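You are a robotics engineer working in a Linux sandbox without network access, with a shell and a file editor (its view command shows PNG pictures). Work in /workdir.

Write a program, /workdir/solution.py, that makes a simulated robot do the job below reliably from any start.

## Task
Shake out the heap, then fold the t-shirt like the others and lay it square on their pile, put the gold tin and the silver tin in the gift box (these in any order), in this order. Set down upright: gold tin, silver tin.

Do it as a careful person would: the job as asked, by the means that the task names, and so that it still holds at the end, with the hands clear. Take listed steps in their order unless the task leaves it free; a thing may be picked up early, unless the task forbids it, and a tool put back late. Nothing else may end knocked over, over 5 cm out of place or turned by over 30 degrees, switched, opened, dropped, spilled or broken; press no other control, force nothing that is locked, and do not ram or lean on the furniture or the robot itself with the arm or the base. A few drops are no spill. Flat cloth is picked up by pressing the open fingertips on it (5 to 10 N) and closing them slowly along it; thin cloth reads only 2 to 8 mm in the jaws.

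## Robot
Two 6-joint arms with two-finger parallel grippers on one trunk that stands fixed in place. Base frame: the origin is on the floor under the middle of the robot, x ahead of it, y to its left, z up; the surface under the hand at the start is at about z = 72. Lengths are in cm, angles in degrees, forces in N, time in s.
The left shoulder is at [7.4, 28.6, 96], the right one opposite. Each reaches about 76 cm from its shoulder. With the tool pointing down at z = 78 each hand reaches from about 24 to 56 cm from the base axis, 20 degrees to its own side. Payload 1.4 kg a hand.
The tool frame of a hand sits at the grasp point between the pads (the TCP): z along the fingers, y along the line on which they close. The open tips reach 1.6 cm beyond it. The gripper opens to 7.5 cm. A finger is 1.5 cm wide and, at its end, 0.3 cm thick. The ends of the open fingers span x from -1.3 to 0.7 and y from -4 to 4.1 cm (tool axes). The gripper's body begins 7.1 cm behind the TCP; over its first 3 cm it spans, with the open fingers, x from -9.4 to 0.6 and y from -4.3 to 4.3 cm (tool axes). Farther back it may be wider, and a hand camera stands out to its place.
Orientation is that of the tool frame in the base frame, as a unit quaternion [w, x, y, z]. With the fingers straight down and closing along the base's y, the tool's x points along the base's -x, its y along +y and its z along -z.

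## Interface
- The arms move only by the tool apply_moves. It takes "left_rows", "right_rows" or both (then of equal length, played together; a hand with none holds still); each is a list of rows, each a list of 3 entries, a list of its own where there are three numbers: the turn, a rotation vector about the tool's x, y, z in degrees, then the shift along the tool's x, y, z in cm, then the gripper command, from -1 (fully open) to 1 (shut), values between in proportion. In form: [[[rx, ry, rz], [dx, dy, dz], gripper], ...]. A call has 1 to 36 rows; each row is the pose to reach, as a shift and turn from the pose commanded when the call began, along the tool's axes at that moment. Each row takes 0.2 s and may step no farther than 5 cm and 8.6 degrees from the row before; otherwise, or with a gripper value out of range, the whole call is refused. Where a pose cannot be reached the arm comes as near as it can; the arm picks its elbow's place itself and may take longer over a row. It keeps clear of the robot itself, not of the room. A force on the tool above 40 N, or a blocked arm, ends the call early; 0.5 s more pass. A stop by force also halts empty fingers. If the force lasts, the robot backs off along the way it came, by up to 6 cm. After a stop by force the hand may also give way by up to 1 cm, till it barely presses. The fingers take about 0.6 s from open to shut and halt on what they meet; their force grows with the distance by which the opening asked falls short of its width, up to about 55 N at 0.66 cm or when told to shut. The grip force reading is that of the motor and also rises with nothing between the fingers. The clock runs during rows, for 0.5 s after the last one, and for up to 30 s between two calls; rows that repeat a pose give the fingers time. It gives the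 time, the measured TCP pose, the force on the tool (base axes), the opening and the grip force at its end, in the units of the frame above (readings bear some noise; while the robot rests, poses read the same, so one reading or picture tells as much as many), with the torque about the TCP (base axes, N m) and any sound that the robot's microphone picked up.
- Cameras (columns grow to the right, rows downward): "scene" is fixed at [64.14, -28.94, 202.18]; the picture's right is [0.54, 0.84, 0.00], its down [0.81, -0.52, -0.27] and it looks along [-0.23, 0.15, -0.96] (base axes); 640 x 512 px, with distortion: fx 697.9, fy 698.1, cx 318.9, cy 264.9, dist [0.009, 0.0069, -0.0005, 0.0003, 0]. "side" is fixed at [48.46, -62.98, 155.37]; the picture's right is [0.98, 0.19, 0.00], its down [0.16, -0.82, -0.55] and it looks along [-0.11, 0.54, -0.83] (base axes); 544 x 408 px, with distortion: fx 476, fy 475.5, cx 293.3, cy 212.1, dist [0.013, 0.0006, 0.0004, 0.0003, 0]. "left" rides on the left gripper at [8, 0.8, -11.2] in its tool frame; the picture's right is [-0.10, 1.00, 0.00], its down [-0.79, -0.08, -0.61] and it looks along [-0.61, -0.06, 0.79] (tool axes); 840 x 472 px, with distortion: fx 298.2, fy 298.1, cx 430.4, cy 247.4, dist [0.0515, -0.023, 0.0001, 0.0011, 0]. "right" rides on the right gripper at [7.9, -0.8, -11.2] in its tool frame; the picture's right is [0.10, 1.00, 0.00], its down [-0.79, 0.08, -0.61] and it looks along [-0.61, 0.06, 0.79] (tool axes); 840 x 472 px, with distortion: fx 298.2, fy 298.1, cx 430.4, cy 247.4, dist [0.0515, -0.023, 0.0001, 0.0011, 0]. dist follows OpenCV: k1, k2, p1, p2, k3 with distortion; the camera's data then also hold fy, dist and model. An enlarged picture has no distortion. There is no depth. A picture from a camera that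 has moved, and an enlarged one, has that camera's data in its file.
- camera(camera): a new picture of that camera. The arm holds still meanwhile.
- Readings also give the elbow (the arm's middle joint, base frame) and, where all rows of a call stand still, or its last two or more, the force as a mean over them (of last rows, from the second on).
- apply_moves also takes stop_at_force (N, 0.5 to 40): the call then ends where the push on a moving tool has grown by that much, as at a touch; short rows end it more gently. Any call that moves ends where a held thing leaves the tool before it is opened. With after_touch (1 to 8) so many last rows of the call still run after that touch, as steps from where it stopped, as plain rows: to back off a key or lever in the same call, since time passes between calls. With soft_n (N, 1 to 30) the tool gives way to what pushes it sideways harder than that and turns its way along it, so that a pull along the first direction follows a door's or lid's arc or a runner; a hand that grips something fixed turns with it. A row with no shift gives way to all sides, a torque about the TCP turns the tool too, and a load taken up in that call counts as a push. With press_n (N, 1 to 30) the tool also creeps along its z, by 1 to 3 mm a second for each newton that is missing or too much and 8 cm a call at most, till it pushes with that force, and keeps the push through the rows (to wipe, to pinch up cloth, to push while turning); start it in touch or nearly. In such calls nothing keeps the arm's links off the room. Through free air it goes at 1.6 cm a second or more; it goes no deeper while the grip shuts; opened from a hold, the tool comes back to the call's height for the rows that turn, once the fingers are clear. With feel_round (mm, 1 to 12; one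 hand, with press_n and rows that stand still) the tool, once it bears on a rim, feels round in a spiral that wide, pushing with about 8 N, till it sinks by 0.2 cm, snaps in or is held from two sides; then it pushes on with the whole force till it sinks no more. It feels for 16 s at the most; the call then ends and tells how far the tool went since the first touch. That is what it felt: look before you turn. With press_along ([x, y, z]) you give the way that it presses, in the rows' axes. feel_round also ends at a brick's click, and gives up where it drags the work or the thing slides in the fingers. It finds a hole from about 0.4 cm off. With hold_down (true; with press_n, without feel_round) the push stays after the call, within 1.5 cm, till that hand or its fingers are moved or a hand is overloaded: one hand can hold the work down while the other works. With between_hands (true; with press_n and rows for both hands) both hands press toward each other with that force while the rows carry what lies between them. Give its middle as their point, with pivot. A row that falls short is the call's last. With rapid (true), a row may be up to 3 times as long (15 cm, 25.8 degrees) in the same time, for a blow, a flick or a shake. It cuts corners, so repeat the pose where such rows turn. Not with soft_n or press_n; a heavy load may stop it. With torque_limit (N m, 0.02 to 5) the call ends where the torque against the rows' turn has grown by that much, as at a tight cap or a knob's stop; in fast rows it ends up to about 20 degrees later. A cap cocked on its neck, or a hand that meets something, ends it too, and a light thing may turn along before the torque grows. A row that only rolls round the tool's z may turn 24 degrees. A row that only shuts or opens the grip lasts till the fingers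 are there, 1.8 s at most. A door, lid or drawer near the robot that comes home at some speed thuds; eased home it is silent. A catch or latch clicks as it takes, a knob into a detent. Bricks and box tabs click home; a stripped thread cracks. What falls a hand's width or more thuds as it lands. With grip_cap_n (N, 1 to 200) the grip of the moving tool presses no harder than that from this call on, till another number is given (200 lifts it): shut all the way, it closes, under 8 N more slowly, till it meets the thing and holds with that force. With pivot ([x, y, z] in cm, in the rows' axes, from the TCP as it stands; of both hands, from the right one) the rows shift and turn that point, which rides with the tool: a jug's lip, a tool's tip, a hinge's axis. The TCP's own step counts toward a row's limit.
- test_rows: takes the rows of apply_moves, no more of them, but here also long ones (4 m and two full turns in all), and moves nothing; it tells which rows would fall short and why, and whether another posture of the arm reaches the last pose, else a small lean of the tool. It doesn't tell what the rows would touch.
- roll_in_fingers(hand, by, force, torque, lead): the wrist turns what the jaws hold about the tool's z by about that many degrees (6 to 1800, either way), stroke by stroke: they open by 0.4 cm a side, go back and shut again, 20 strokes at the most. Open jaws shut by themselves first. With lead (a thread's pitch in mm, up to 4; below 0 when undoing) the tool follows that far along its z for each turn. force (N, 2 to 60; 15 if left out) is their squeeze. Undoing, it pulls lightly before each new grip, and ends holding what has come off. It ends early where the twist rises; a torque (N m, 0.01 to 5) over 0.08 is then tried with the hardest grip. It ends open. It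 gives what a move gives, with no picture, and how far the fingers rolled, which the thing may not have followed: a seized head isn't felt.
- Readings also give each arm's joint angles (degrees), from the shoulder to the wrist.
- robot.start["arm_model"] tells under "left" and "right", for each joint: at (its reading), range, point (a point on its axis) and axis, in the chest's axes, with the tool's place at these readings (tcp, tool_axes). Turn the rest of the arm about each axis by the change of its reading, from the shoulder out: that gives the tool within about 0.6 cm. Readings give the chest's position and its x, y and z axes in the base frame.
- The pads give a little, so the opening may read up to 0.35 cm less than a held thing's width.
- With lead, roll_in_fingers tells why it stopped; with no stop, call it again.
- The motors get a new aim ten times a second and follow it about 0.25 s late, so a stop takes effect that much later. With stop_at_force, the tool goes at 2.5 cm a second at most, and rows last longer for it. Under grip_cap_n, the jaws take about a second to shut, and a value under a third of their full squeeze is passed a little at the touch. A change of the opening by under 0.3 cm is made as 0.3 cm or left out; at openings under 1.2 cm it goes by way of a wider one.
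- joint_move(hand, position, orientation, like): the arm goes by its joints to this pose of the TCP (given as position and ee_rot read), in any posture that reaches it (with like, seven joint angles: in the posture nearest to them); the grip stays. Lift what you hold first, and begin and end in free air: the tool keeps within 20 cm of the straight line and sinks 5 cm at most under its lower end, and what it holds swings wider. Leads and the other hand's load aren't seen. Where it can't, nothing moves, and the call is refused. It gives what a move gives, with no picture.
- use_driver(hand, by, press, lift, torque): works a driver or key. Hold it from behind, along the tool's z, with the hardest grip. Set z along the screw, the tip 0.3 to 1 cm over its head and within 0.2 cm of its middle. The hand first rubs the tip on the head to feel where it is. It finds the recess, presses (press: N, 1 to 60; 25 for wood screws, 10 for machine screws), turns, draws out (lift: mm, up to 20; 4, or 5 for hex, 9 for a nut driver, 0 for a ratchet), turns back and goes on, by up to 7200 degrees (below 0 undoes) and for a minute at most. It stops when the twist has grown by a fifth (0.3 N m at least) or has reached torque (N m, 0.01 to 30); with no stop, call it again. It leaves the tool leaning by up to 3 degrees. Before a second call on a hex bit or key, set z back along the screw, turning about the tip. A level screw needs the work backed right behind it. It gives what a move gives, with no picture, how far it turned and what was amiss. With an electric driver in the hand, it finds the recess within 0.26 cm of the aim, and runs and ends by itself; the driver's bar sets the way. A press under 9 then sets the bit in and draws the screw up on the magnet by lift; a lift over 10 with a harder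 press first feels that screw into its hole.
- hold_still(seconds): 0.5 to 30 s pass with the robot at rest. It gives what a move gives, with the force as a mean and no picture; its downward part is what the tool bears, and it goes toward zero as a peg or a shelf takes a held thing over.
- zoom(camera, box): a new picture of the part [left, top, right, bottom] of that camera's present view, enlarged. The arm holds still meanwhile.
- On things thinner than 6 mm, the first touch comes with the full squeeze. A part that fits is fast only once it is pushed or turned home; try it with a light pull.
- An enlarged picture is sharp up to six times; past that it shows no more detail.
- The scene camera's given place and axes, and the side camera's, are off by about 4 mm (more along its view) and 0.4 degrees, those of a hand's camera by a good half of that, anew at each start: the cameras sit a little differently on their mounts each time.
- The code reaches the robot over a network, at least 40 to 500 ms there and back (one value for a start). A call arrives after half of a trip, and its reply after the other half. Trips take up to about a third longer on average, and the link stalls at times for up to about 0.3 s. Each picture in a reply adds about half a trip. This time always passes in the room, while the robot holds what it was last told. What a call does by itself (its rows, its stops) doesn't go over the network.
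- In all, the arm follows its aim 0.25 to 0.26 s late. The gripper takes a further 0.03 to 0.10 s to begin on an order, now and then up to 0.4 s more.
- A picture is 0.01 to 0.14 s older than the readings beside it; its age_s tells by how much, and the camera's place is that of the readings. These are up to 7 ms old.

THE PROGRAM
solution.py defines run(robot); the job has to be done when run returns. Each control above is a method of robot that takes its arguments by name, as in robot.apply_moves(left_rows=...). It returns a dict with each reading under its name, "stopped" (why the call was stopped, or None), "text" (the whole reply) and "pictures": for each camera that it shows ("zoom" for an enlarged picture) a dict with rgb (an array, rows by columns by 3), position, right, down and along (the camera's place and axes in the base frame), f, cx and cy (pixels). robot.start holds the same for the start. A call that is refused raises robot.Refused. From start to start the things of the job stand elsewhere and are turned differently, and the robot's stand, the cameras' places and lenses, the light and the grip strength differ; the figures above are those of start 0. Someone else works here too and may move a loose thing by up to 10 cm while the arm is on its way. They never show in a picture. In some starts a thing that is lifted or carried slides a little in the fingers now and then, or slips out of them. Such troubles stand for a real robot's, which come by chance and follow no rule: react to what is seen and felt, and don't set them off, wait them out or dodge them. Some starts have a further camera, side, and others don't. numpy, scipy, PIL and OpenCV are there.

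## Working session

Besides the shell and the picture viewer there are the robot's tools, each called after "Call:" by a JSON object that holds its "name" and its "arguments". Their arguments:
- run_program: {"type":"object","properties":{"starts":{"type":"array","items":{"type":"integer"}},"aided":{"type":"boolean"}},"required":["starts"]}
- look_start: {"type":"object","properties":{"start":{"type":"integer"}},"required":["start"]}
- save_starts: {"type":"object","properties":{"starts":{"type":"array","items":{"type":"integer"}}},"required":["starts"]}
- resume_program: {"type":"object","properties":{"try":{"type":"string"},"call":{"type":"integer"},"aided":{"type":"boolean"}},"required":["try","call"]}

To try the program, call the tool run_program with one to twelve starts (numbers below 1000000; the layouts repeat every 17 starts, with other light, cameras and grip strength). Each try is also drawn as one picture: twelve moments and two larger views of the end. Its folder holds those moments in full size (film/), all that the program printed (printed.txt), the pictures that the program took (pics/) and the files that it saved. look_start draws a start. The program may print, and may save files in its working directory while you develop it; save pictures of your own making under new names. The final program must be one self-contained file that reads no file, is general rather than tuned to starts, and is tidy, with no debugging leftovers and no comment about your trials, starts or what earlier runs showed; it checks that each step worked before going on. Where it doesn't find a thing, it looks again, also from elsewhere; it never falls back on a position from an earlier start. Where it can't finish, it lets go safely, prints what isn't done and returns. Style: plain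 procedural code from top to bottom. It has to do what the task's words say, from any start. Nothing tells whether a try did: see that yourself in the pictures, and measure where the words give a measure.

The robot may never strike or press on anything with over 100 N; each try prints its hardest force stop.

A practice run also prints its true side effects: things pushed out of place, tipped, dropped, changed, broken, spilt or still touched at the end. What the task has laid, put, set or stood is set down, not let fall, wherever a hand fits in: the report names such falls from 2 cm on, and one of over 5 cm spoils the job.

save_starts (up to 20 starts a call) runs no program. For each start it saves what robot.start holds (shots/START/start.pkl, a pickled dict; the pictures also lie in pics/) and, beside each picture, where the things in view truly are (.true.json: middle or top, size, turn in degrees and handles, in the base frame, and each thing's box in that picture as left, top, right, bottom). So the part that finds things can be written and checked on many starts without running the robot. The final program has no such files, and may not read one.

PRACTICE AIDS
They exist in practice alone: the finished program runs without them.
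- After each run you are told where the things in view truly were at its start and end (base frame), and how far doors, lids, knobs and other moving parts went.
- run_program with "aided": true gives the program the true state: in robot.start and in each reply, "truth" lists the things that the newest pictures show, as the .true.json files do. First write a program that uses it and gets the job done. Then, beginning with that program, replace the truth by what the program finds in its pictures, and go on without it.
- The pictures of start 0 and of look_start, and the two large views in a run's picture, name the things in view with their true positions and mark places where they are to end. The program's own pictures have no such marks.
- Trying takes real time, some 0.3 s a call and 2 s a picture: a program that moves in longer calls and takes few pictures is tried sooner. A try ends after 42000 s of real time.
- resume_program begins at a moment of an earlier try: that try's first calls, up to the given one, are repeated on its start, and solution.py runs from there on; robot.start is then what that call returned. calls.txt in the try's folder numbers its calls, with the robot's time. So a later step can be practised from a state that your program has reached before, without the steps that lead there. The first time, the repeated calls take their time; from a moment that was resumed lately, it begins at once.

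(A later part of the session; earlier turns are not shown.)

```bash
cd /workdir && ls src runs | head -80 && cat src/a_motion.py
```

```text
runs:
002_start1
003_start3
004_start3
005_start11
005_start12
005_start4
005_start8
006_start1
006_start15
006_start2
006_start3
007_start1
007_start10
007_start14
007_start15
007_start20
007_start22
007_start23
007_start3
007_start32
007_start5
007_start6
007_start9
008_start1
008_start10
008_start11
008_start12
008_start14
008_start15
008_start3
008_start6
008_start8
008_start9
009_start11
010_start3
011_start11
012_start11
013_start11
014_start11
015_start11
016_start11
017_start14
017_start3
017_start9
018_start1
018_start14
018_start3
018_start9
019_start11
020_start11
021_start11
022_start11
023_start11
024_start11
025_start11
026_start11
027_start3

src:
a_motion.py
b2_fit.py
b_vision.py
c_cloth.py
e10.py
e11.py
e12.py
e13.py
e14.py
e15.py
e16.py
e17.py
e18.py
e19.py
e20.py
e21.py
e22.py
e23.py
e5.py
e6.py
import math

import cv2
import numpy as np
from scipy.spatial.transform import Rotation

TABLE = 72.0
HANDS = ('left', 'right')
SIDE = {'left': 1, 'right': -1}
OTHER = {'left': 'right', 'right': 'left'}
JOINT_LOW = (-148, -88, 2, -88, 2, -118)
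JOINT_HIGH = (173, 118, 175, 88, 178, 118)
UPPER_ARM, FOREARM = 26.4, 25.22
JOINT_STIFFNESS = np.array([8000, 8000, 1000])  # shoulder, elbow, wrist in N cm per radian

# A hand's pose is [x, y, z, bearing, tilt, roll, opening]: the fingers lean by
# tilt from straight down toward the bearing; with roll 0 the jaws close level.
X, Y, Z, BEARING, TILT, ROLL, OPENING = range(7)
aimed = {}
reading = {}


class Failed(Exception):
    pass


# ---------------------------------------------------------------- geometry

def unit(degrees):
    return np.array([math.cos(math.radians(degrees)), math.sin(math.radians(degrees))])


def heading(v):
    return math.degrees(math.atan2(v[1], v[0]))


def wrap(degrees, period=360.0):
    return (degrees + period / 2) % period - period / 2


def tool_axes(bearing, tilt, roll):
    cb, sb, ct, st, cr, sr = (f(math.radians(a)) for a in (bearing, tilt, roll) for f in (math.cos, math.sin))
    x, y = (-ct * cb, -ct * sb, -st), (-sb, cb, 0.0)
    return ([cr * a - sr * b for a, b in zip(x, y)], [cr * b + sr * a for a, b in zip(x, y)],
            [st * cb, st * sb, -ct])


def rotation(pose):
    return np.array(tool_axes(*pose[BEARING:OPENING])).T


def posture(hand, pose):
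    """The joint angles at a pose in radians, and the cm left to the stretched arm."""
    side = SIDE[hand]
    x, _, z = tool_axes(*pose[BEARING:OPENING])
    wrist = [pose[i] - 4.4 * x[i] - 16.63 * z[i] - o for i, o in enumerate((6, 30 * side, 96))]
    swing = math.atan2(wrist[1], wrist[0])
    c, s = math.cos(swing), math.sin(swing)
    sideways = math.asin(max(-1, min(1, c * z[1] - s * z[0])))
    pitch = math.atan2(-z[2], c * z[0] + s * z[1])
    pitch += 2 * math.pi * (pitch < -math.pi / 2)
    out = math.hypot(wrist[0], wrist[1]) - 7.4 * math.cos(pitch) - 2
    up = wrist[2] + 7.4 * math.sin(pitch)
    spare = UPPER_ARM + FOREARM - math.hypot(out, up)
    span = min(max(math.hypot(out, up), 2.0), UPPER_ARM + FOREARM - 1e-6)
    shoulder = math.atan2(out, up) - math.acos((UPPER_ARM ** 2 + span ** 2 - FOREARM ** 2) / (2 * UPPER_ARM * span))
    elbow = math.pi + 0.24 - math.acos((UPPER_ARM ** 2 + FOREARM ** 2 - span ** 2) / (2 * UPPER_ARM * FOREARM))
    x0 = (-math.sin(pitch) * c, -math.sin(pitch) * s, -math.cos(pitch))
    y0 = (z[1] * x0[2] - z[2] * x0[1], z[2] * x0[0] - z[0] * x0[2], z[0] * x0[1] - z[1] * x0[0])
    roll = math.atan2(sum(a * b for a, b in zip(x, y0)), sum(a * b for a, b in zip(x, x0)))
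    return (-side * swing, shoulder, elbow, pitch - shoulder - elbow + math.pi / 2,
            math.pi / 2 + side * sideways, -side * roll), spare


def joint_margin(hand, pose):
    """Degrees left to the nearest joint limit or to the stretched arm."""
    joints, spare = posture(hand, pose)
    return min(5 * spare, *(min(math.degrees(q) - low, high - math.degrees(q))
                            for q, low, high in zip(joints, JOINT_LOW, JOINT_HIGH)))


def pressing(hand, pose, force):
    """The pose to command so that the soft arm stays at this one and presses down with that force."""
    (swing, shoulder, elbow, wrist, _, _), _ = posture(hand, pose)
    along = unit(-SIDE[hand] * math.degrees(swing))
    tcp = np.array([(pose[:2] - (6, 30 * SIDE[hand])) @ along, pose[Z]])
    joints = np.cumsum([(2, 96), UPPER_ARM * np.array([math.sin(shoulder), math.cos(shoulder)]),
                        FOREARM * np.array([math.sin(shoulder + elbow - 0.24), math.cos(shoulder + elbow - 0.24)])], 0)
    arms = tcp - joints
    turns = force * arms[:, 0] / JOINT_STIFFNESS
    command = shifted(pose, (*(along * (turns @ arms[:, 1])), -turns @ arms[:, 0]))
    command[TILT] -= math.degrees(turns.sum())
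    return command


def outward(hand, point):
    return heading((point[0] - 6, point[1] - 30 * SIDE[hand]))


def with_reach(hand, pose, margin=6):
    """The pose with the nearest tilt that the arm reaches, or None."""
    trial = [float(v) for v in pose]
    for change in range(0, 111, 2):
        for tilt in (pose[TILT] + change, pose[TILT] - change):
            trial[TILT] = tilt
            if -10 <= tilt <= 110 and joint_margin(hand, trial) > margin:
                return np.array(trial)
    return None


def at(hand, point, bearing=None, tilt=0, roll=0, opening=None):
    pose = np.array([*point, outward(hand, point) if bearing is None else bearing, tilt, roll,
                     np.nan if opening is None else opening], float)
    for margin in (13, 8, 3):
        reached = with_reach(hand, pose, margin)
        if reached is not None:
            return reached
    return pose


def shifted(pose, by=(0, 0, 0), opening=None):
    pose = np.array(pose, float)
    pose[:3] += by
    if opening is not None:
        pose[OPENING] = opening
    return pose


# ------------------------------------------------------------------ motion

def position(hand):
    return np.array(reading[hand + '_position'], float)


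def gap(hand):
    return reading[hand + '_grip_width']


def take_measured_pose(hand):
    w, x, y, z = reading[hand + '_ee_rot']
    axes = Rotation.from_quat([x, y, z, w]).as_matrix()
    tilt = math.degrees(math.acos(np.clip(-axes[2, 2], -1, 1)))
    bearing = heading(axes[:2, 2])
    plain = np.array(tool_axes(bearing, tilt, 0))
    roll = math.degrees(math.atan2(-axes[:, 0] @ plain[1], axes[:, 0] @ plain[0]))
    if tilt < 4:
        bearing, tilt, roll = heading(-axes[:2, 0]), 0, 0
    opening = aimed[hand][OPENING] if hand in aimed else gap(hand)
    aimed[hand] = np.array([*position(hand), bearing, tilt, roll, opening])


def play(robot, rows, **options):
    """Plays one pose a row for each hand; False if the rows were cut short."""
    count = len(next(iter(rows.values())))
    for first in range(0, count, 36):
        arguments = {}
        for hand, poses in rows.items():
            base = rotation(aimed[hand]).T
            arguments[hand + '_rows'] = [
                [Rotation.from_matrix(base @ rotation(p)).as_rotvec(degrees=True).tolist(),
                 (base @ (p[:3] - aimed[hand][:3])).tolist(), float(np.clip(1 - p[OPENING] / 3.75, -1, 1))]
                for p in poses[first:first + 36]]
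            aimed[hand] = poses[first:first + 36][-1].copy()
        reading.update(robot.apply_moves(**arguments, **options))
        astray = any(np.linalg.norm(position(hand) - aimed[hand][:3]) > 9 for hand in rows)
        if reading['stopped'] or astray:
            for hand in rows:
                turning = astray or np.abs(rows[hand][first] - aimed[hand])[BEARING:OPENING].max() > 1
                if turning:
                    take_measured_pose(hand)
                aimed[hand][:3] = position(hand)
            return False
    return True


def plan(legs, step, turn):
    """Rows along straight legs, each a dict of poses, with the tilt kept within reach."""
    hands = [hand for hand in HANDS if any(hand in leg for leg in legs)]
    now = {hand: aimed[hand] for hand in hands}
    rows = {hand: [] for hand in hands}
    for leg in legs:
        goal = {hand: np.where(np.isnan(leg.get(hand, now[hand])), now[hand], leg.get(hand, now[hand]))
                for hand in hands}
        parts = 1 + int(max(np.abs((goal[h] - now[h])[:OPENING] / [3, 3, 3, 8, 8, 8]).max() for h in hands))
        tracks, effort = {}, np.zeros(parts)
        for hand in hands:
            track = np.linspace(now[hand], goal[hand], parts + 1)
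            for pose in track[1:]:
                reached = with_reach(hand, pose, 3 if pose[Z] < TABLE + 12 else 9)
                if reached is not None:
                    pose[TILT] = reached[TILT]
            turns = Rotation.from_matrix([rotation(pose) for pose in track])
            effort = np.maximum(effort, np.maximum(np.linalg.norm(np.diff(track[:, :3], axis=0), axis=1) / step,
                                                   np.degrees((turns[:-1].inv() * turns[1:]).magnitude()) / turn))
            tracks[hand] = track
        effort = np.concatenate([[0], np.cumsum(effort + 1e-6)])
        moments = np.linspace(0, effort[-1], max(int(math.ceil(effort[-1])), leg.get('rows', 1)) + 1)[1:]
        for hand in hands:
            rows[hand] += list(np.stack([np.interp(moments, effort, column) for column in tracks[hand].T], 1))
            now[hand] = tracks[hand][-1]
    return rows


def move(robot, *legs, step=4.7, turn=7.9, **options):
    """Moves along the legs from where the hands are read to be, which takes out the arms' sag."""
    for hand in HANDS:
        if any(hand in leg for leg in legs):
            aimed[hand][:3] = position(hand)
    return play(robot, plan(legs, step, turn), **options)
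```

```bash
cd /workdir && cat src/b_vision.py src/b2_fit.py src/x_debug.py
```

```text
# ------------------------------------------------------------------ vision

PIXELS = 4
MAP_X, MAP_Y = np.meshgrid(np.arange(-40, 100, 1 / PIXELS), np.arange(-110, 70, 1 / PIXELS), indexing='ij')
MAP = np.stack([MAP_X, MAP_Y], -1).astype(np.float32)


def project(picture, points):
    offset = np.asarray(points, np.float32) - np.float32(picture['position'])
    depth = offset @ np.float32(picture['along'])
    depth = np.where(depth < 1, np.nan, depth)
    x, y = offset @ np.float32(picture['right']) / depth, offset @ np.float32(picture['down']) / depth
    k1, k2, p1, p2, k3 = picture.get('dist', (0, 0, 0, 0, 0))
    r2 = x * x + y * y
    scale = np.where(r2 > 3.2, np.nan, 1 + r2 * (k1 + r2 * (k2 + r2 * k3)))
    u = x * scale + 2 * p1 * x * y + p2 * (r2 + 2 * x * x)
    v = y * scale + p1 * (r2 + 2 * y * y) + 2 * p2 * x * y
    return np.stack([picture['cx'] + picture['f'] * u, picture['cy'] + picture.get('fy', picture['f']) * v], -1)


def balanced(picture):
    """The colours scaled so that the light table is white."""
    rgb = cv2.GaussianBlur(picture['rgb'], (0, 0), 0.7).astype(np.float32)
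    sample = rgb[::4, ::4].reshape(-1, 3)
    sample = sample[sample.min(1) > 0.6 * sample.max(1)]
    light = sample[sample.sum(1) >= np.percentile(sample.sum(1), 60)]
    return rgb / np.median(light, 0)


def top_view(picture, z):
    """The picture as a map of the level z; black where it shows nothing."""
    pixels = project(picture, np.dstack([MAP, np.full_like(MAP[..., 0], z)]))
    return cv2.remap(balanced(picture), np.nan_to_num(pixels, nan=-99).astype(np.float32), None, cv2.INTER_LINEAR)


def teal(rgb):
    r, g, b = rgb[..., 0], rgb[..., 1], rgb[..., 2]
    return (g - r > 0.18 * (g + r)) & (b > 0.8 * g) & (b < 1.2 * g) & (g > 0.05)


def disc(radius):
    size = 2 * int(round(radius * PIXELS)) + 1
    return cv2.getStructuringElement(cv2.MORPH_ELLIPSE, (size, size))


def morph(mask, operation, radius):
    return cv2.morphologyEx(mask.astype(np.uint8), operation, disc(radius)) > 0


def patches(mask, least):
    """The connected patches of at least that area, largest first, with their holes filled."""
    outlines = cv2.findContours(mask.astype(np.uint8), cv2.RETR_EXTERNAL, cv2.CHAIN_APPROX_NONE)[0]
    outlines = [o for o in outlines if cv2.contourArea(o) >= least * PIXELS ** 2]
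    return [cv2.drawContours(np.zeros(mask.shape, np.uint8), [o], -1, 1, -1) > 0
            for o in sorted(outlines, key=cv2.contourArea, reverse=True)]


def snap(robot, camera):
    return robot.camera(camera=camera)['pictures'][camera]


# The flat shirt: across from its middle line, and down from the collar.
HALF_OUTLINE = [(0, 0.9), (3.3, 0.7), (5.1, 0), (6, 1.2), (14, 4.6), (26, 11.6), (21, 20.9), (17.3, 20.5), (17.3, 48)]
OUTLINE = np.array(HALF_OUTLINE + [(-u, v) for u, v in HALF_OUTLINE[:0:-1]])


def along_outline(corners, step):
    """Evenly spaced points of a closed outline and the direction in which each faces outward."""
    closed = np.vstack([corners, corners[:1]]).astype(float)
    run = np.concatenate([[0], np.cumsum(np.linalg.norm(np.diff(closed, axis=0), axis=1))])
    stations = np.arange(0, run[-1], step)
    points, before, after = (np.stack([np.interp((stations + d) % run[-1], run, c) for c in closed.T], 1)
                             for d in (0, -0.8, 0.8))
    sense = np.sign(np.sum(closed[:-1, 0] * closed[1:, 1] - closed[1:, 0] * closed[:-1, 1]))
    ahead = after - before
    return points, np.degrees(np.arctan2(-sense * ahead[:, 0], sense * ahead[:, 1]))


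def sample(image, points):
    index = np.round((np.asarray(points) - MAP[0, 0]) * PIXELS).astype(int)
    return image[np.clip(index[..., 0], 0, image.shape[0] - 1), np.clip(index[..., 1], 0, image.shape[1] - 1)]


def outline_of(mask):
    outline = max(cv2.findContours(mask.astype(np.uint8), cv2.RETR_EXTERNAL, cv2.CHAIN_APPROX_NONE)[0], key=len)
    return MAP[outline[:, 0, 1], outline[:, 0, 0]]


def turned(points, degrees):
    c, s = unit(degrees)
    return np.asarray(points, float) @ np.array([[c, s], [-s, c]])


def directions(degrees):
    return np.stack([np.cos(np.radians(degrees)), np.sin(np.radians(degrees))], -1)


def arm_shadow(picture, z):
    """The part of the map that the arms hide from this camera."""
    shadow = np.zeros(MAP_X.shape, np.uint8)
    eye = np.array(picture['position'])
    for hand in HANDS:
        axes = rotation(aimed[hand])
        wrist = position(hand) - 4.4 * axes[:, 0] - 16.6 * axes[:, 2]
        chain = [(6, 30 * SIDE[hand], 96), reading[hand + '_elbow'], wrist + (0, 0, 5), wrist]
        for point in np.vstack([np.linspace(a, b, 10) for a, b in zip(chain, chain[1:])]):
            scale = (eye[2] - z) / max(eye[2] - point[2], 10)
            row, column = (eye[:2] + (point[:2] - eye[:2]) * scale - MAP[0, 0]) * PIXELS
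            cv2.circle(shadow, (int(column), int(row)), int(5.5 * scale * PIXELS), 1, -1)
    return shadow > 0


def fit_shirt(cloth, bare, flat_from, angles=range(0, 360, 5)):
    """Lays the flat outline on the part of the cloth beyond x = flat_from."""
    edge, facing = along_outline(outline_of(cloth), 0.7)
    trusted = (sample(bare, edge + 1.2 * directions(facing)) | sample(bare, edge + 2.2 * directions(facing)))
    trusted &= edge[:, 0] > flat_from
    edge, facing = edge[trusted], facing[trusted]
    if len(edge) < 20:
        return None
    model, model_facing = along_outline(OUTLINE, 0.7)
    grid = np.stack(np.meshgrid(np.arange(-26, 27), np.arange(0, 49)), -1).reshape(-1, 2)
    inside = grid[[cv2.pointPolygonTest(np.float32(OUTLINE), (float(u), float(v)), True) > 0.8 for u, v in grid]]
    differences = facing[:, None] - model_facing

    def judged(angle, origin):
        for reach in (2.5, 2, 1.5, 1.2, 1.2):
            placed = turned(model, angle) + origin
            distances = np.linalg.norm(edge[:, None] - placed, axis=2) + 99 * (abs(wrap(differences - angle)) > 35)
            nearest, distance = distances.argmin(1), distances.min(1)
            near = distance < reach
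            normal, offset = directions(model_facing[nearest[near]] + angle), edge[near] - placed[nearest[near]]
            pivot = edge.mean(0)
            lever = placed[nearest[near]] - pivot
            rows = np.column_stack([normal, lever[:, 0] * normal[:, 1] - lever[:, 1] * normal[:, 0]])
            change = np.linalg.solve(rows.T @ rows + np.diag([1, 1, 100]), rows.T @ np.sum(normal * offset, 1))
            angle += math.degrees(change[2])
            origin = pivot + turned(origin - pivot, math.degrees(change[2])) + change[:2]
        body = turned(inside, angle) + origin
        missing = np.sum(sample(bare, body) & (body[:, 0] > flat_from))
        matched = 0.7 * np.sum(np.exp(-0.5 * (distance / 1.2) ** 2))
        return {'angle': angle, 'origin': origin, 'score': matched - 0.15 * missing, 'missing': missing,
                'share': np.mean(distance < 1.6), 'seen': model[nearest[distance < 1.6]]}

    guesses = []
    for angle in angles:
        i, j = np.nonzero(abs(wrap(differences - angle)) < 20)
        votes = edge[i] - turned(model[j], angle) + (60, 150)
        tally = np.histogram2d(*votes.T, bins=(200, 260), range=((0, 200), (0, 260)))[0]
        tally = cv2.GaussianBlur(tally.astype(np.float32), (0, 0), 1.2)
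        best = np.unravel_index(tally.argmax(), tally.shape)
        guesses.append((tally.max(), angle, np.array(best) - (59.5, 149.5)))
    peaks = [g for k, g in enumerate(guesses) if g[0] >= max(guesses[k - 1][0], guesses[(k + 1) % len(guesses)][0])]
    return max((judged(*g[1:]) for g in sorted(peaks, key=lambda g: -g[0])[:8]), key=lambda fit: fit['score'])


import os, time
START = int(os.getcwd().split('start')[-1].split('_')[0]) if 'start' in os.getcwd() else 0
_LOG = open('log.txt', 'w')
NCALL = [0]
TRUTH = {}
def log(*a):
    print(*[np.round(v, 1).tolist() if isinstance(v, np.ndarray) else round(float(v), 2) if isinstance(v, (float, np.floating)) else v for v in a], file=_LOG, flush=True)
def note_truth(r):
    for t in r.get('truth', []) if isinstance(r.get('truth'), list) else []:
        TRUTH[t['name'] + (' %d' % round((t['centre'][2] - 73.6) / 2.1) if t['name'].startswith('folded') else '')] = t
def shirt_truth():
    return TRUTH.get('teal promo t-shirt', {})
class Spy:
    def __init__(s, robot):
        s.robot = robot; s.start = robot.start; s.Refused = robot.Refused; s.t0 = time.time(); note_truth(robot.start)
    def __getattr__(s, name):
        def call(**k):
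            import sys
            f = sys._getframe(1); names = []
            while f and f.f_code.co_name != 'run':
                if f.f_code.co_name not in ('play', 'move', 'snap', '<listcomp>', '<dictcomp>'): names.append(f.f_code.co_name)
                f = f.f_back
            r = getattr(s.robot, name)(**k); NCALL[0] += 1; note_truth(r)
            tag = '%d %s' % (NCALL[0], '<'.join(names[:2]))
            if name == 'apply_moves':
                parts = []
                for h in HANDS:
                    if h + '_rows' in k:
                        w, x, y, z = r[h + '_ee_rot']
                        e = np.degrees((Rotation.from_quat([x, y, z, w]).inv() * Rotation.from_matrix(rotation(aimed[h]))).magnitude())
                        parts.append('%s %s b%.0f t%.0f err%s %.0fdeg F%s w%.2f' % (h[0], np.round(aimed[h][:3], 1).tolist(), aimed[h][3], aimed[h][4], np.round(np.array(r[h + '_position']) - aimed[h][:3], 1).tolist(), e, r[h + '_ft_force'], r[h + '_grip_width']))
                log(tag, 't=%.1f' % r['time'], 'real %.0f' % (time.time() - s.t0), 'n', len(k.get('left_rows') or k.get('right_rows')), r['stopped'] or '', ' | '.join(parts))
                extra = [l for l in r['text'].split('\n') if not l.startswith(('time', 'left_', 'right_', 'chest', 'truth')) and 'joints allow' not in l]
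                if extra: log('    TEXT', ' | '.join(extra)[:500])
            else:
                t = shirt_truth()
                log(tag, name, k.get('camera', ''), *([np.array(t['own_corners']).round().astype(int).tolist(), 'neck', t.get('neck'), 'open', t.get('lies_open')] if t and k.get('camera') == 'scene' and 'own_corners' in t else []))
            return r
        return call
def dump(name, view, masks=(), points=(), box=(10, 95, -75, 45)):
    im = np.clip(view * 215, 0, 255).astype(np.uint8)[:, :, ::-1].copy()
    for m, c in zip(masks, ((0, 255, 255), (255, 0, 255), (0, 128, 255))):
        cv2.drawContours(im, cv2.findContours(m.astype(np.uint8), cv2.RETR_LIST, cv2.CHAIN_APPROX_NONE)[0], -1, c, 1)
    px = lambda p: (int((p[1] + 110) * PIXELS), int((p[0] + 40) * PIXELS))
    for p in points: cv2.circle(im, px(p), 4, (0, 0, 255), -1)
    t = shirt_truth()
    if 'own_corners' in t:
        for i, p in enumerate(t['own_corners']): cv2.circle(im, px(p), 3, (255, 128, 0) if i < 2 else (255, 255, 255), -1)
        if t.get('neck'): cv2.circle(im, px(t['neck']), 3, (0, 255, 0), -1)
    a, b = px((box[0], box[2])), px((box[1], box[3]))
    cv2.imwrite('v_%03d_%s.png' % (NCALL[0], name), im[a[1]:b[1], a[0]:b[0]][::-1, ::-1])
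```

```bash
cd /workdir && cat src/c_cloth.py src/e23.py
```

```text
place = {}
def parked(hand, opening=None):
    return at(hand, (28, 40, 100) if hand == 'left' else (22, -54, 100), opening=opening)
def here(hand, by=(0, 0, 0), opening=None):
    return shifted([*position(hand), *aimed[hand][BEARING:]], by, opening)
def pinch_pose(hand, spot, bearing=None, roll=0):
    pose = at(hand, (*spot, TABLE + 2), bearing, 0, roll)
    pose[:3] = np.array([*spot, TABLE + 0.3]) - 1.6 * rotation(pose)[:, 2]
    return pose
def pinch(robot, poses, width=3.5, force=6):
    move(robot, {h: shifted(p, (0, 0, 9), width) for h, p in poses.items()},
         {h: shifted(p, (0, 0, 4), width) for h, p in poses.items()})
    pressed = {h: shifted(pressing(h, p, force), opening=width) for h, p in poses.items()}
    move(robot, {h: shifted(p, opening=width) for h, p in poses.items()}, pressed, pressed,
         {**{h: shifted(p, opening=1.4) for h, p in pressed.items()}, 'rows': 3},
         {h: shifted(p, opening=0) for h, p in pressed.items()},
         {h: shifted(p, (0, 0, 2), 0) for h, p in poses.items()}, step=2.5)
    return all(gap(h) > 0.08 for h in poses)
def shake(robot, hands, times=2):
    play(robot, {h: [shifted(aimed[h], (0, 0, -10)), aimed[h]] * times for h in hands}, rapid=True)
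def let_go(robot, hands, park=True):
    move(robot, {h: here(h, (0, 0, 0.3), 3) for h in hands})
    move(robot, {h: here(h, (0, 0, 10)) for h in hands}, *([{h: parked(h) for h in hands}] * park))
def see(robot, name):
    view = top_view(snap(robot, 'scene'), TABLE + 0.6)
    mask = morph(teal(view), cv2.MORPH_CLOSE, 0.75) & (MAP_X > place['edge'] - 1) & (MAP_Y > -54)
    found = patches(mask, 20)
    mask = found[0] if found else mask
    dump(name, view, [mask])
    return view, mask
def tip_spot(mask, score, radius=3.0):
    points = MAP[mask]
    tip = points[np.argmax(score(points))]
    return points[np.linalg.norm(points - tip, axis=1) < radius].mean(0), tip
def tension():
    return reading['right_ft_force'][1] - reading['left_ft_force'][1]
def pair(x, z, width, middle, tilt=0, bearing=12):
    return {h: at(h, (x, middle + SIDE[h] * width / 2, z), -SIDE[h] * bearing, tilt) for h in HANDS}
def stretch(robot, width, z, middle, x=46):
    move(robot, {h: here(h, (0, 0, 6)) for h in HANDS}, pair(x, z, width - 2, middle))
    for k in range(7):
        width = position('left')[1] - position('right')[1]
        if tension() > 6: break
        move(robot, pair(x, z, width + 3, middle))
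    log('stretched', width, tension())
    shake(robot, HANDS)
    return width
def which(p):
    c = np.array(shirt_truth()['own_corners']); d = np.linalg.norm(c[:, :2] - p[:2], axis=1)
    return int(d.argmin()), round(float(d.min()), 1)
def apart(): return float(np.linalg.norm(position('left') - position('right')))
def on_shirt(fit, u, v): return turned((u, v), fit['angle']) + fit['origin']
def inside_edge(mask, start, direction, inset):
    line = start + np.arange(-6, 8, 0.25)[:, None] * direction
    return line[np.nonzero(sample(mask, line))[0].max()] - inset * direction
def facing_pose(hand, point, yaw, opening=None):
    """Jaws closing across yaw; the fingers lean outward as far as the reach asks."""
    bearing = outward(hand, point)
    return at(hand, point, bearing, 0, np.clip(wrap(yaw - bearing), -102, 102), opening)
def abreast(centre, z, width, angle=0, jaws=0):
    return {h: facing_pose(h, (*(np.asarray(centre) + SIDE[h] * width / 2 * unit(angle + 90)), z), angle - SIDE[h] * jaws) for h in HANDS}
def scoop_pose(hand, spot, yaw, least=0):
    """Both fingertips on the table, the jaws closing level across yaw."""
    for tilt in sorted(range(-10, 43, 2), key=lambda t: abs(t - least)):
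        pose = np.array([0, 0, 0, yaw, tilt, 0, np.nan])
        pose[:3] = np.array([*spot, TABLE + 0.3]) - 1.6 * rotation(pose)[:, 2]
        if joint_margin(hand, pose) > 4:
            if tilt == 0:
                pose[BEARING] = outward(hand, spot); pose[ROLL] = wrap(yaw - pose[BEARING])
            return pose
    raise Failed('out of reach %s %s' % (hand, spot))
def go(robot, *legs, **options):
    if not move(robot, *legs, **options): raise Failed('move cut short')
def edge_seen(robot, hand, spot, normal):
    """How far beyond the spot the cloth ends along the normal, by the hand's camera."""
    view = top_view(snap(robot, hand), TABLE + 0.4)
    cloth = teal(view); bare = (view.min(2) > 0.25) & ~cloth
    out = unit(normal); steps = np.arange(-4, 4.01, 0.25); found = []
    for aside in np.arange(-1.5, 1.6, 0.5):
        line = spot + aside * unit(normal + 90) + steps[:, None] * out
        c, b = sample(cloth, line), sample(bare, line)
        ends = [k for k in range(1, len(steps) - 3) if c[k - 1] and c[k] and not c[k + 1:k + 4].any() and b[k + 1:k + 4].any()]
        if ends: found.append(steps[ends[-1]] + 0.125)
    log('edge', hand, np.array(found))
    dump('edge' + hand, view, [cloth], [spot], (spot[0] - 10, spot[0] + 10, spot[1] - 10, spot[1] + 10))
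    return float(np.median(found)) if len(found) >= 2 else 0.0
def scoop(robot, edges, yaws, bite=2.0, width=4.0, force=6):
    """edges: hand -> (point on the edge, outward normal)"""
    def poses(extra): return {h: scoop_pose(h, p + (extra[h] + width / 2 - bite[h]) * unit(n), yaws[h]) for h, (p, n) in edges.items()}
    bite = bite if isinstance(bite, dict) else {h: bite for h in edges}
    first = poses({h: 0 for h in edges})
    move(robot, {h: shifted(p, (0, 0, 9), 7) for h, p in first.items()}, {h: shifted(p, (0, 0, 4), 7) for h, p in first.items()})
    final = poses({h: edge_seen(robot, h, *e) for h, e in edges.items()})
    move(robot, {h: shifted(p, (0, 0, 2), width) for h, p in final.items()})
    pressed = {h: shifted(pressing(h, p, force), opening=width) for h, p in final.items()}
    move(robot, {h: shifted(p, opening=width) for h, p in final.items()}, pressed, pressed,
         {**{h: shifted(p, opening=1.4) for h, p in pressed.items()}, 'rows': 3},
         {h: shifted(p, opening=0) for h, p in pressed.items()},
         {h: shifted(p, (0, 0, 2), 0) for h, p in final.items()}, step=2.5)
    return all(gap(h) > 0.08 for h in edges)


def run(robot):
    robot = Spy(robot); reading.update(robot.start); place['edge'] = 33
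    for h in HANDS: aimed[h] = parked(h, 3)
    phi = 20; d = unit(phi); n = unit(phi + 90)
    view, mask = see(robot, 'flipped')
    neck = np.array(shirt_truth()['neck'][:2])
    end = inside_edge(mask, neck + 10.75 * n + 22 * d, d, 0); spot = inside_edge(mask, neck + 10.75 * n + 2 * d, -d, 2.5)
    log('spots', end, spot)
    if not scoop(robot, {'left': (end, phi)}, {'left': phi - 90}, 3, 5): return
    if not pinch(robot, {'right': scoop_pose('right', spot, phi, 22)}, 7, 8): return
    for h in HANDS: snap(robot, h)
    width = apart() + 2.5; c = (end + spot) / 2
    def ridge(c, z, w, a=0):
        P = abreast(c, z, w, a); P['right'] = at('right', P['right'][:3], a + 90 - 25 * (a > -40), 22, 25 * (a > -40)); return P
    def ridge(c, z, w, a=0):
        P = abreast(c, z, w, a); b = outward('right', P['right'][:2]); b += 0.4 * (a + 90 - b)
        P['right'] = at('right', P['right'][:3], b, 22, a + 90 - b); return P
    go(robot, {h: here(h, (0, 0, 8)) for h in HANDS}, ridge((46, -10), 100, width, -30), ridge((44, -12), 115, width), step=3)
    log('tension', tension(), apart()); snap(robot, 'side')
    far = 60; w = 22
    go(robot, ridge((far - 19, -12), 72 + w + 18, width), ridge((far, -12), 72 + w, width), step=2.5)
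    snap(robot, 'side')
    go(robot, ridge((far - 13, -12), 82, width - 0.5), ridge((far - 18, -12), 76, width - 1.5), ridge((far - 20, -12), 74.8, width - 2.5), step=2.5)
    let_go(robot, HANDS)
    view, mask = see(robot, 'packet'); snap(robot, 'side')
```

Call:
{"name": "resume_program", "arguments": {"try": "026_start11", "call": 98, "aided": true}}

```text
start 11: the program ran to its end; ended at 249 s after 18 calls; force stops 0; side effects: none; picture: runs/028_start11/film.png
truly, at the start (base frame, cm): teal promo t-shirt middle [56.3, -47.1, 75.6], its own corners (two of the hem, then the upper outer ends) [[55.9, -54.5, 72.3], [54.2, -45.9, 74.0], [66.4, -45.6, 72.1], [48.6, -52.5, 72.1]], the middle of its top edge [61.1, -37.8, 72.3], 17% lying open; gold tin middle [42.8, -5.8, 75.3], turned -90.0 degrees; gift box top [56.3, -9.4, 72.8], turned -90.0 degrees; silver tin middle [42.8, -13.2, 75.3], turned -90.0 degrees; barcode reader clear key middle [41.6, 18.8, 76.3], slid to -0.0 (shut 0.0, open 0.2); barcode reader power key middle [43.0, 21.2, 76.3], slid to -0.0 (shut 0.0, open 0.2); barcode reader middle [44.0, 19.0, 74.2], turned -30.0 degrees; gift tray middle [50.3, -9.5, 72.5], turned -90.0 degrees; gift box middle [56.3, -9.4, 74.9], turned -90.0 degrees
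truly, at the end (base frame, cm): teal promo t-shirt middle [49.3, -12.7, 73.3], its own corners (two of the hem, then the upper outer ends) [[50.2, -25.1, 72.2], [44.2, -17.1, 72.2], [46.7, -11.0, 72.1], [46.5, -19.1, 72.7]], the middle of its top edge [47.7, -25.6, 72.2], 31% lying open; gold tin middle [63.8, 13.8, 75.3], turned -94.0 degrees; gift box top [74.9, 13.0, 72.8], turned -92.0 degrees; silver tin middle [61.4, 9.6, 75.3], turned -91.0 degrees; barcode reader power key middle [43.0, 21.2, 76.3], slid to -0.0 (shut 0.0, open 0.2); barcode reader clear key middle [41.6, 18.8, 76.3], slid to -0.0 (shut 0.0, open 0.2); barcode reader middle [44.0, 19.0, 74.2], turned -30.0 degrees; strawberry wafer pack middle [62.0, 33.5, 73.1], turned -86.0 degrees
truly, parts that move: barcode reader clear key slides from 0 (shut) to 2 (open) mm: -0 at the start, -0 to -0 on the way, -0 at the end; barcode reader power key slides from 0 (shut) to 2 (open) mm: -0 at the start, -0 to -0 on the way, -0 at the end
```

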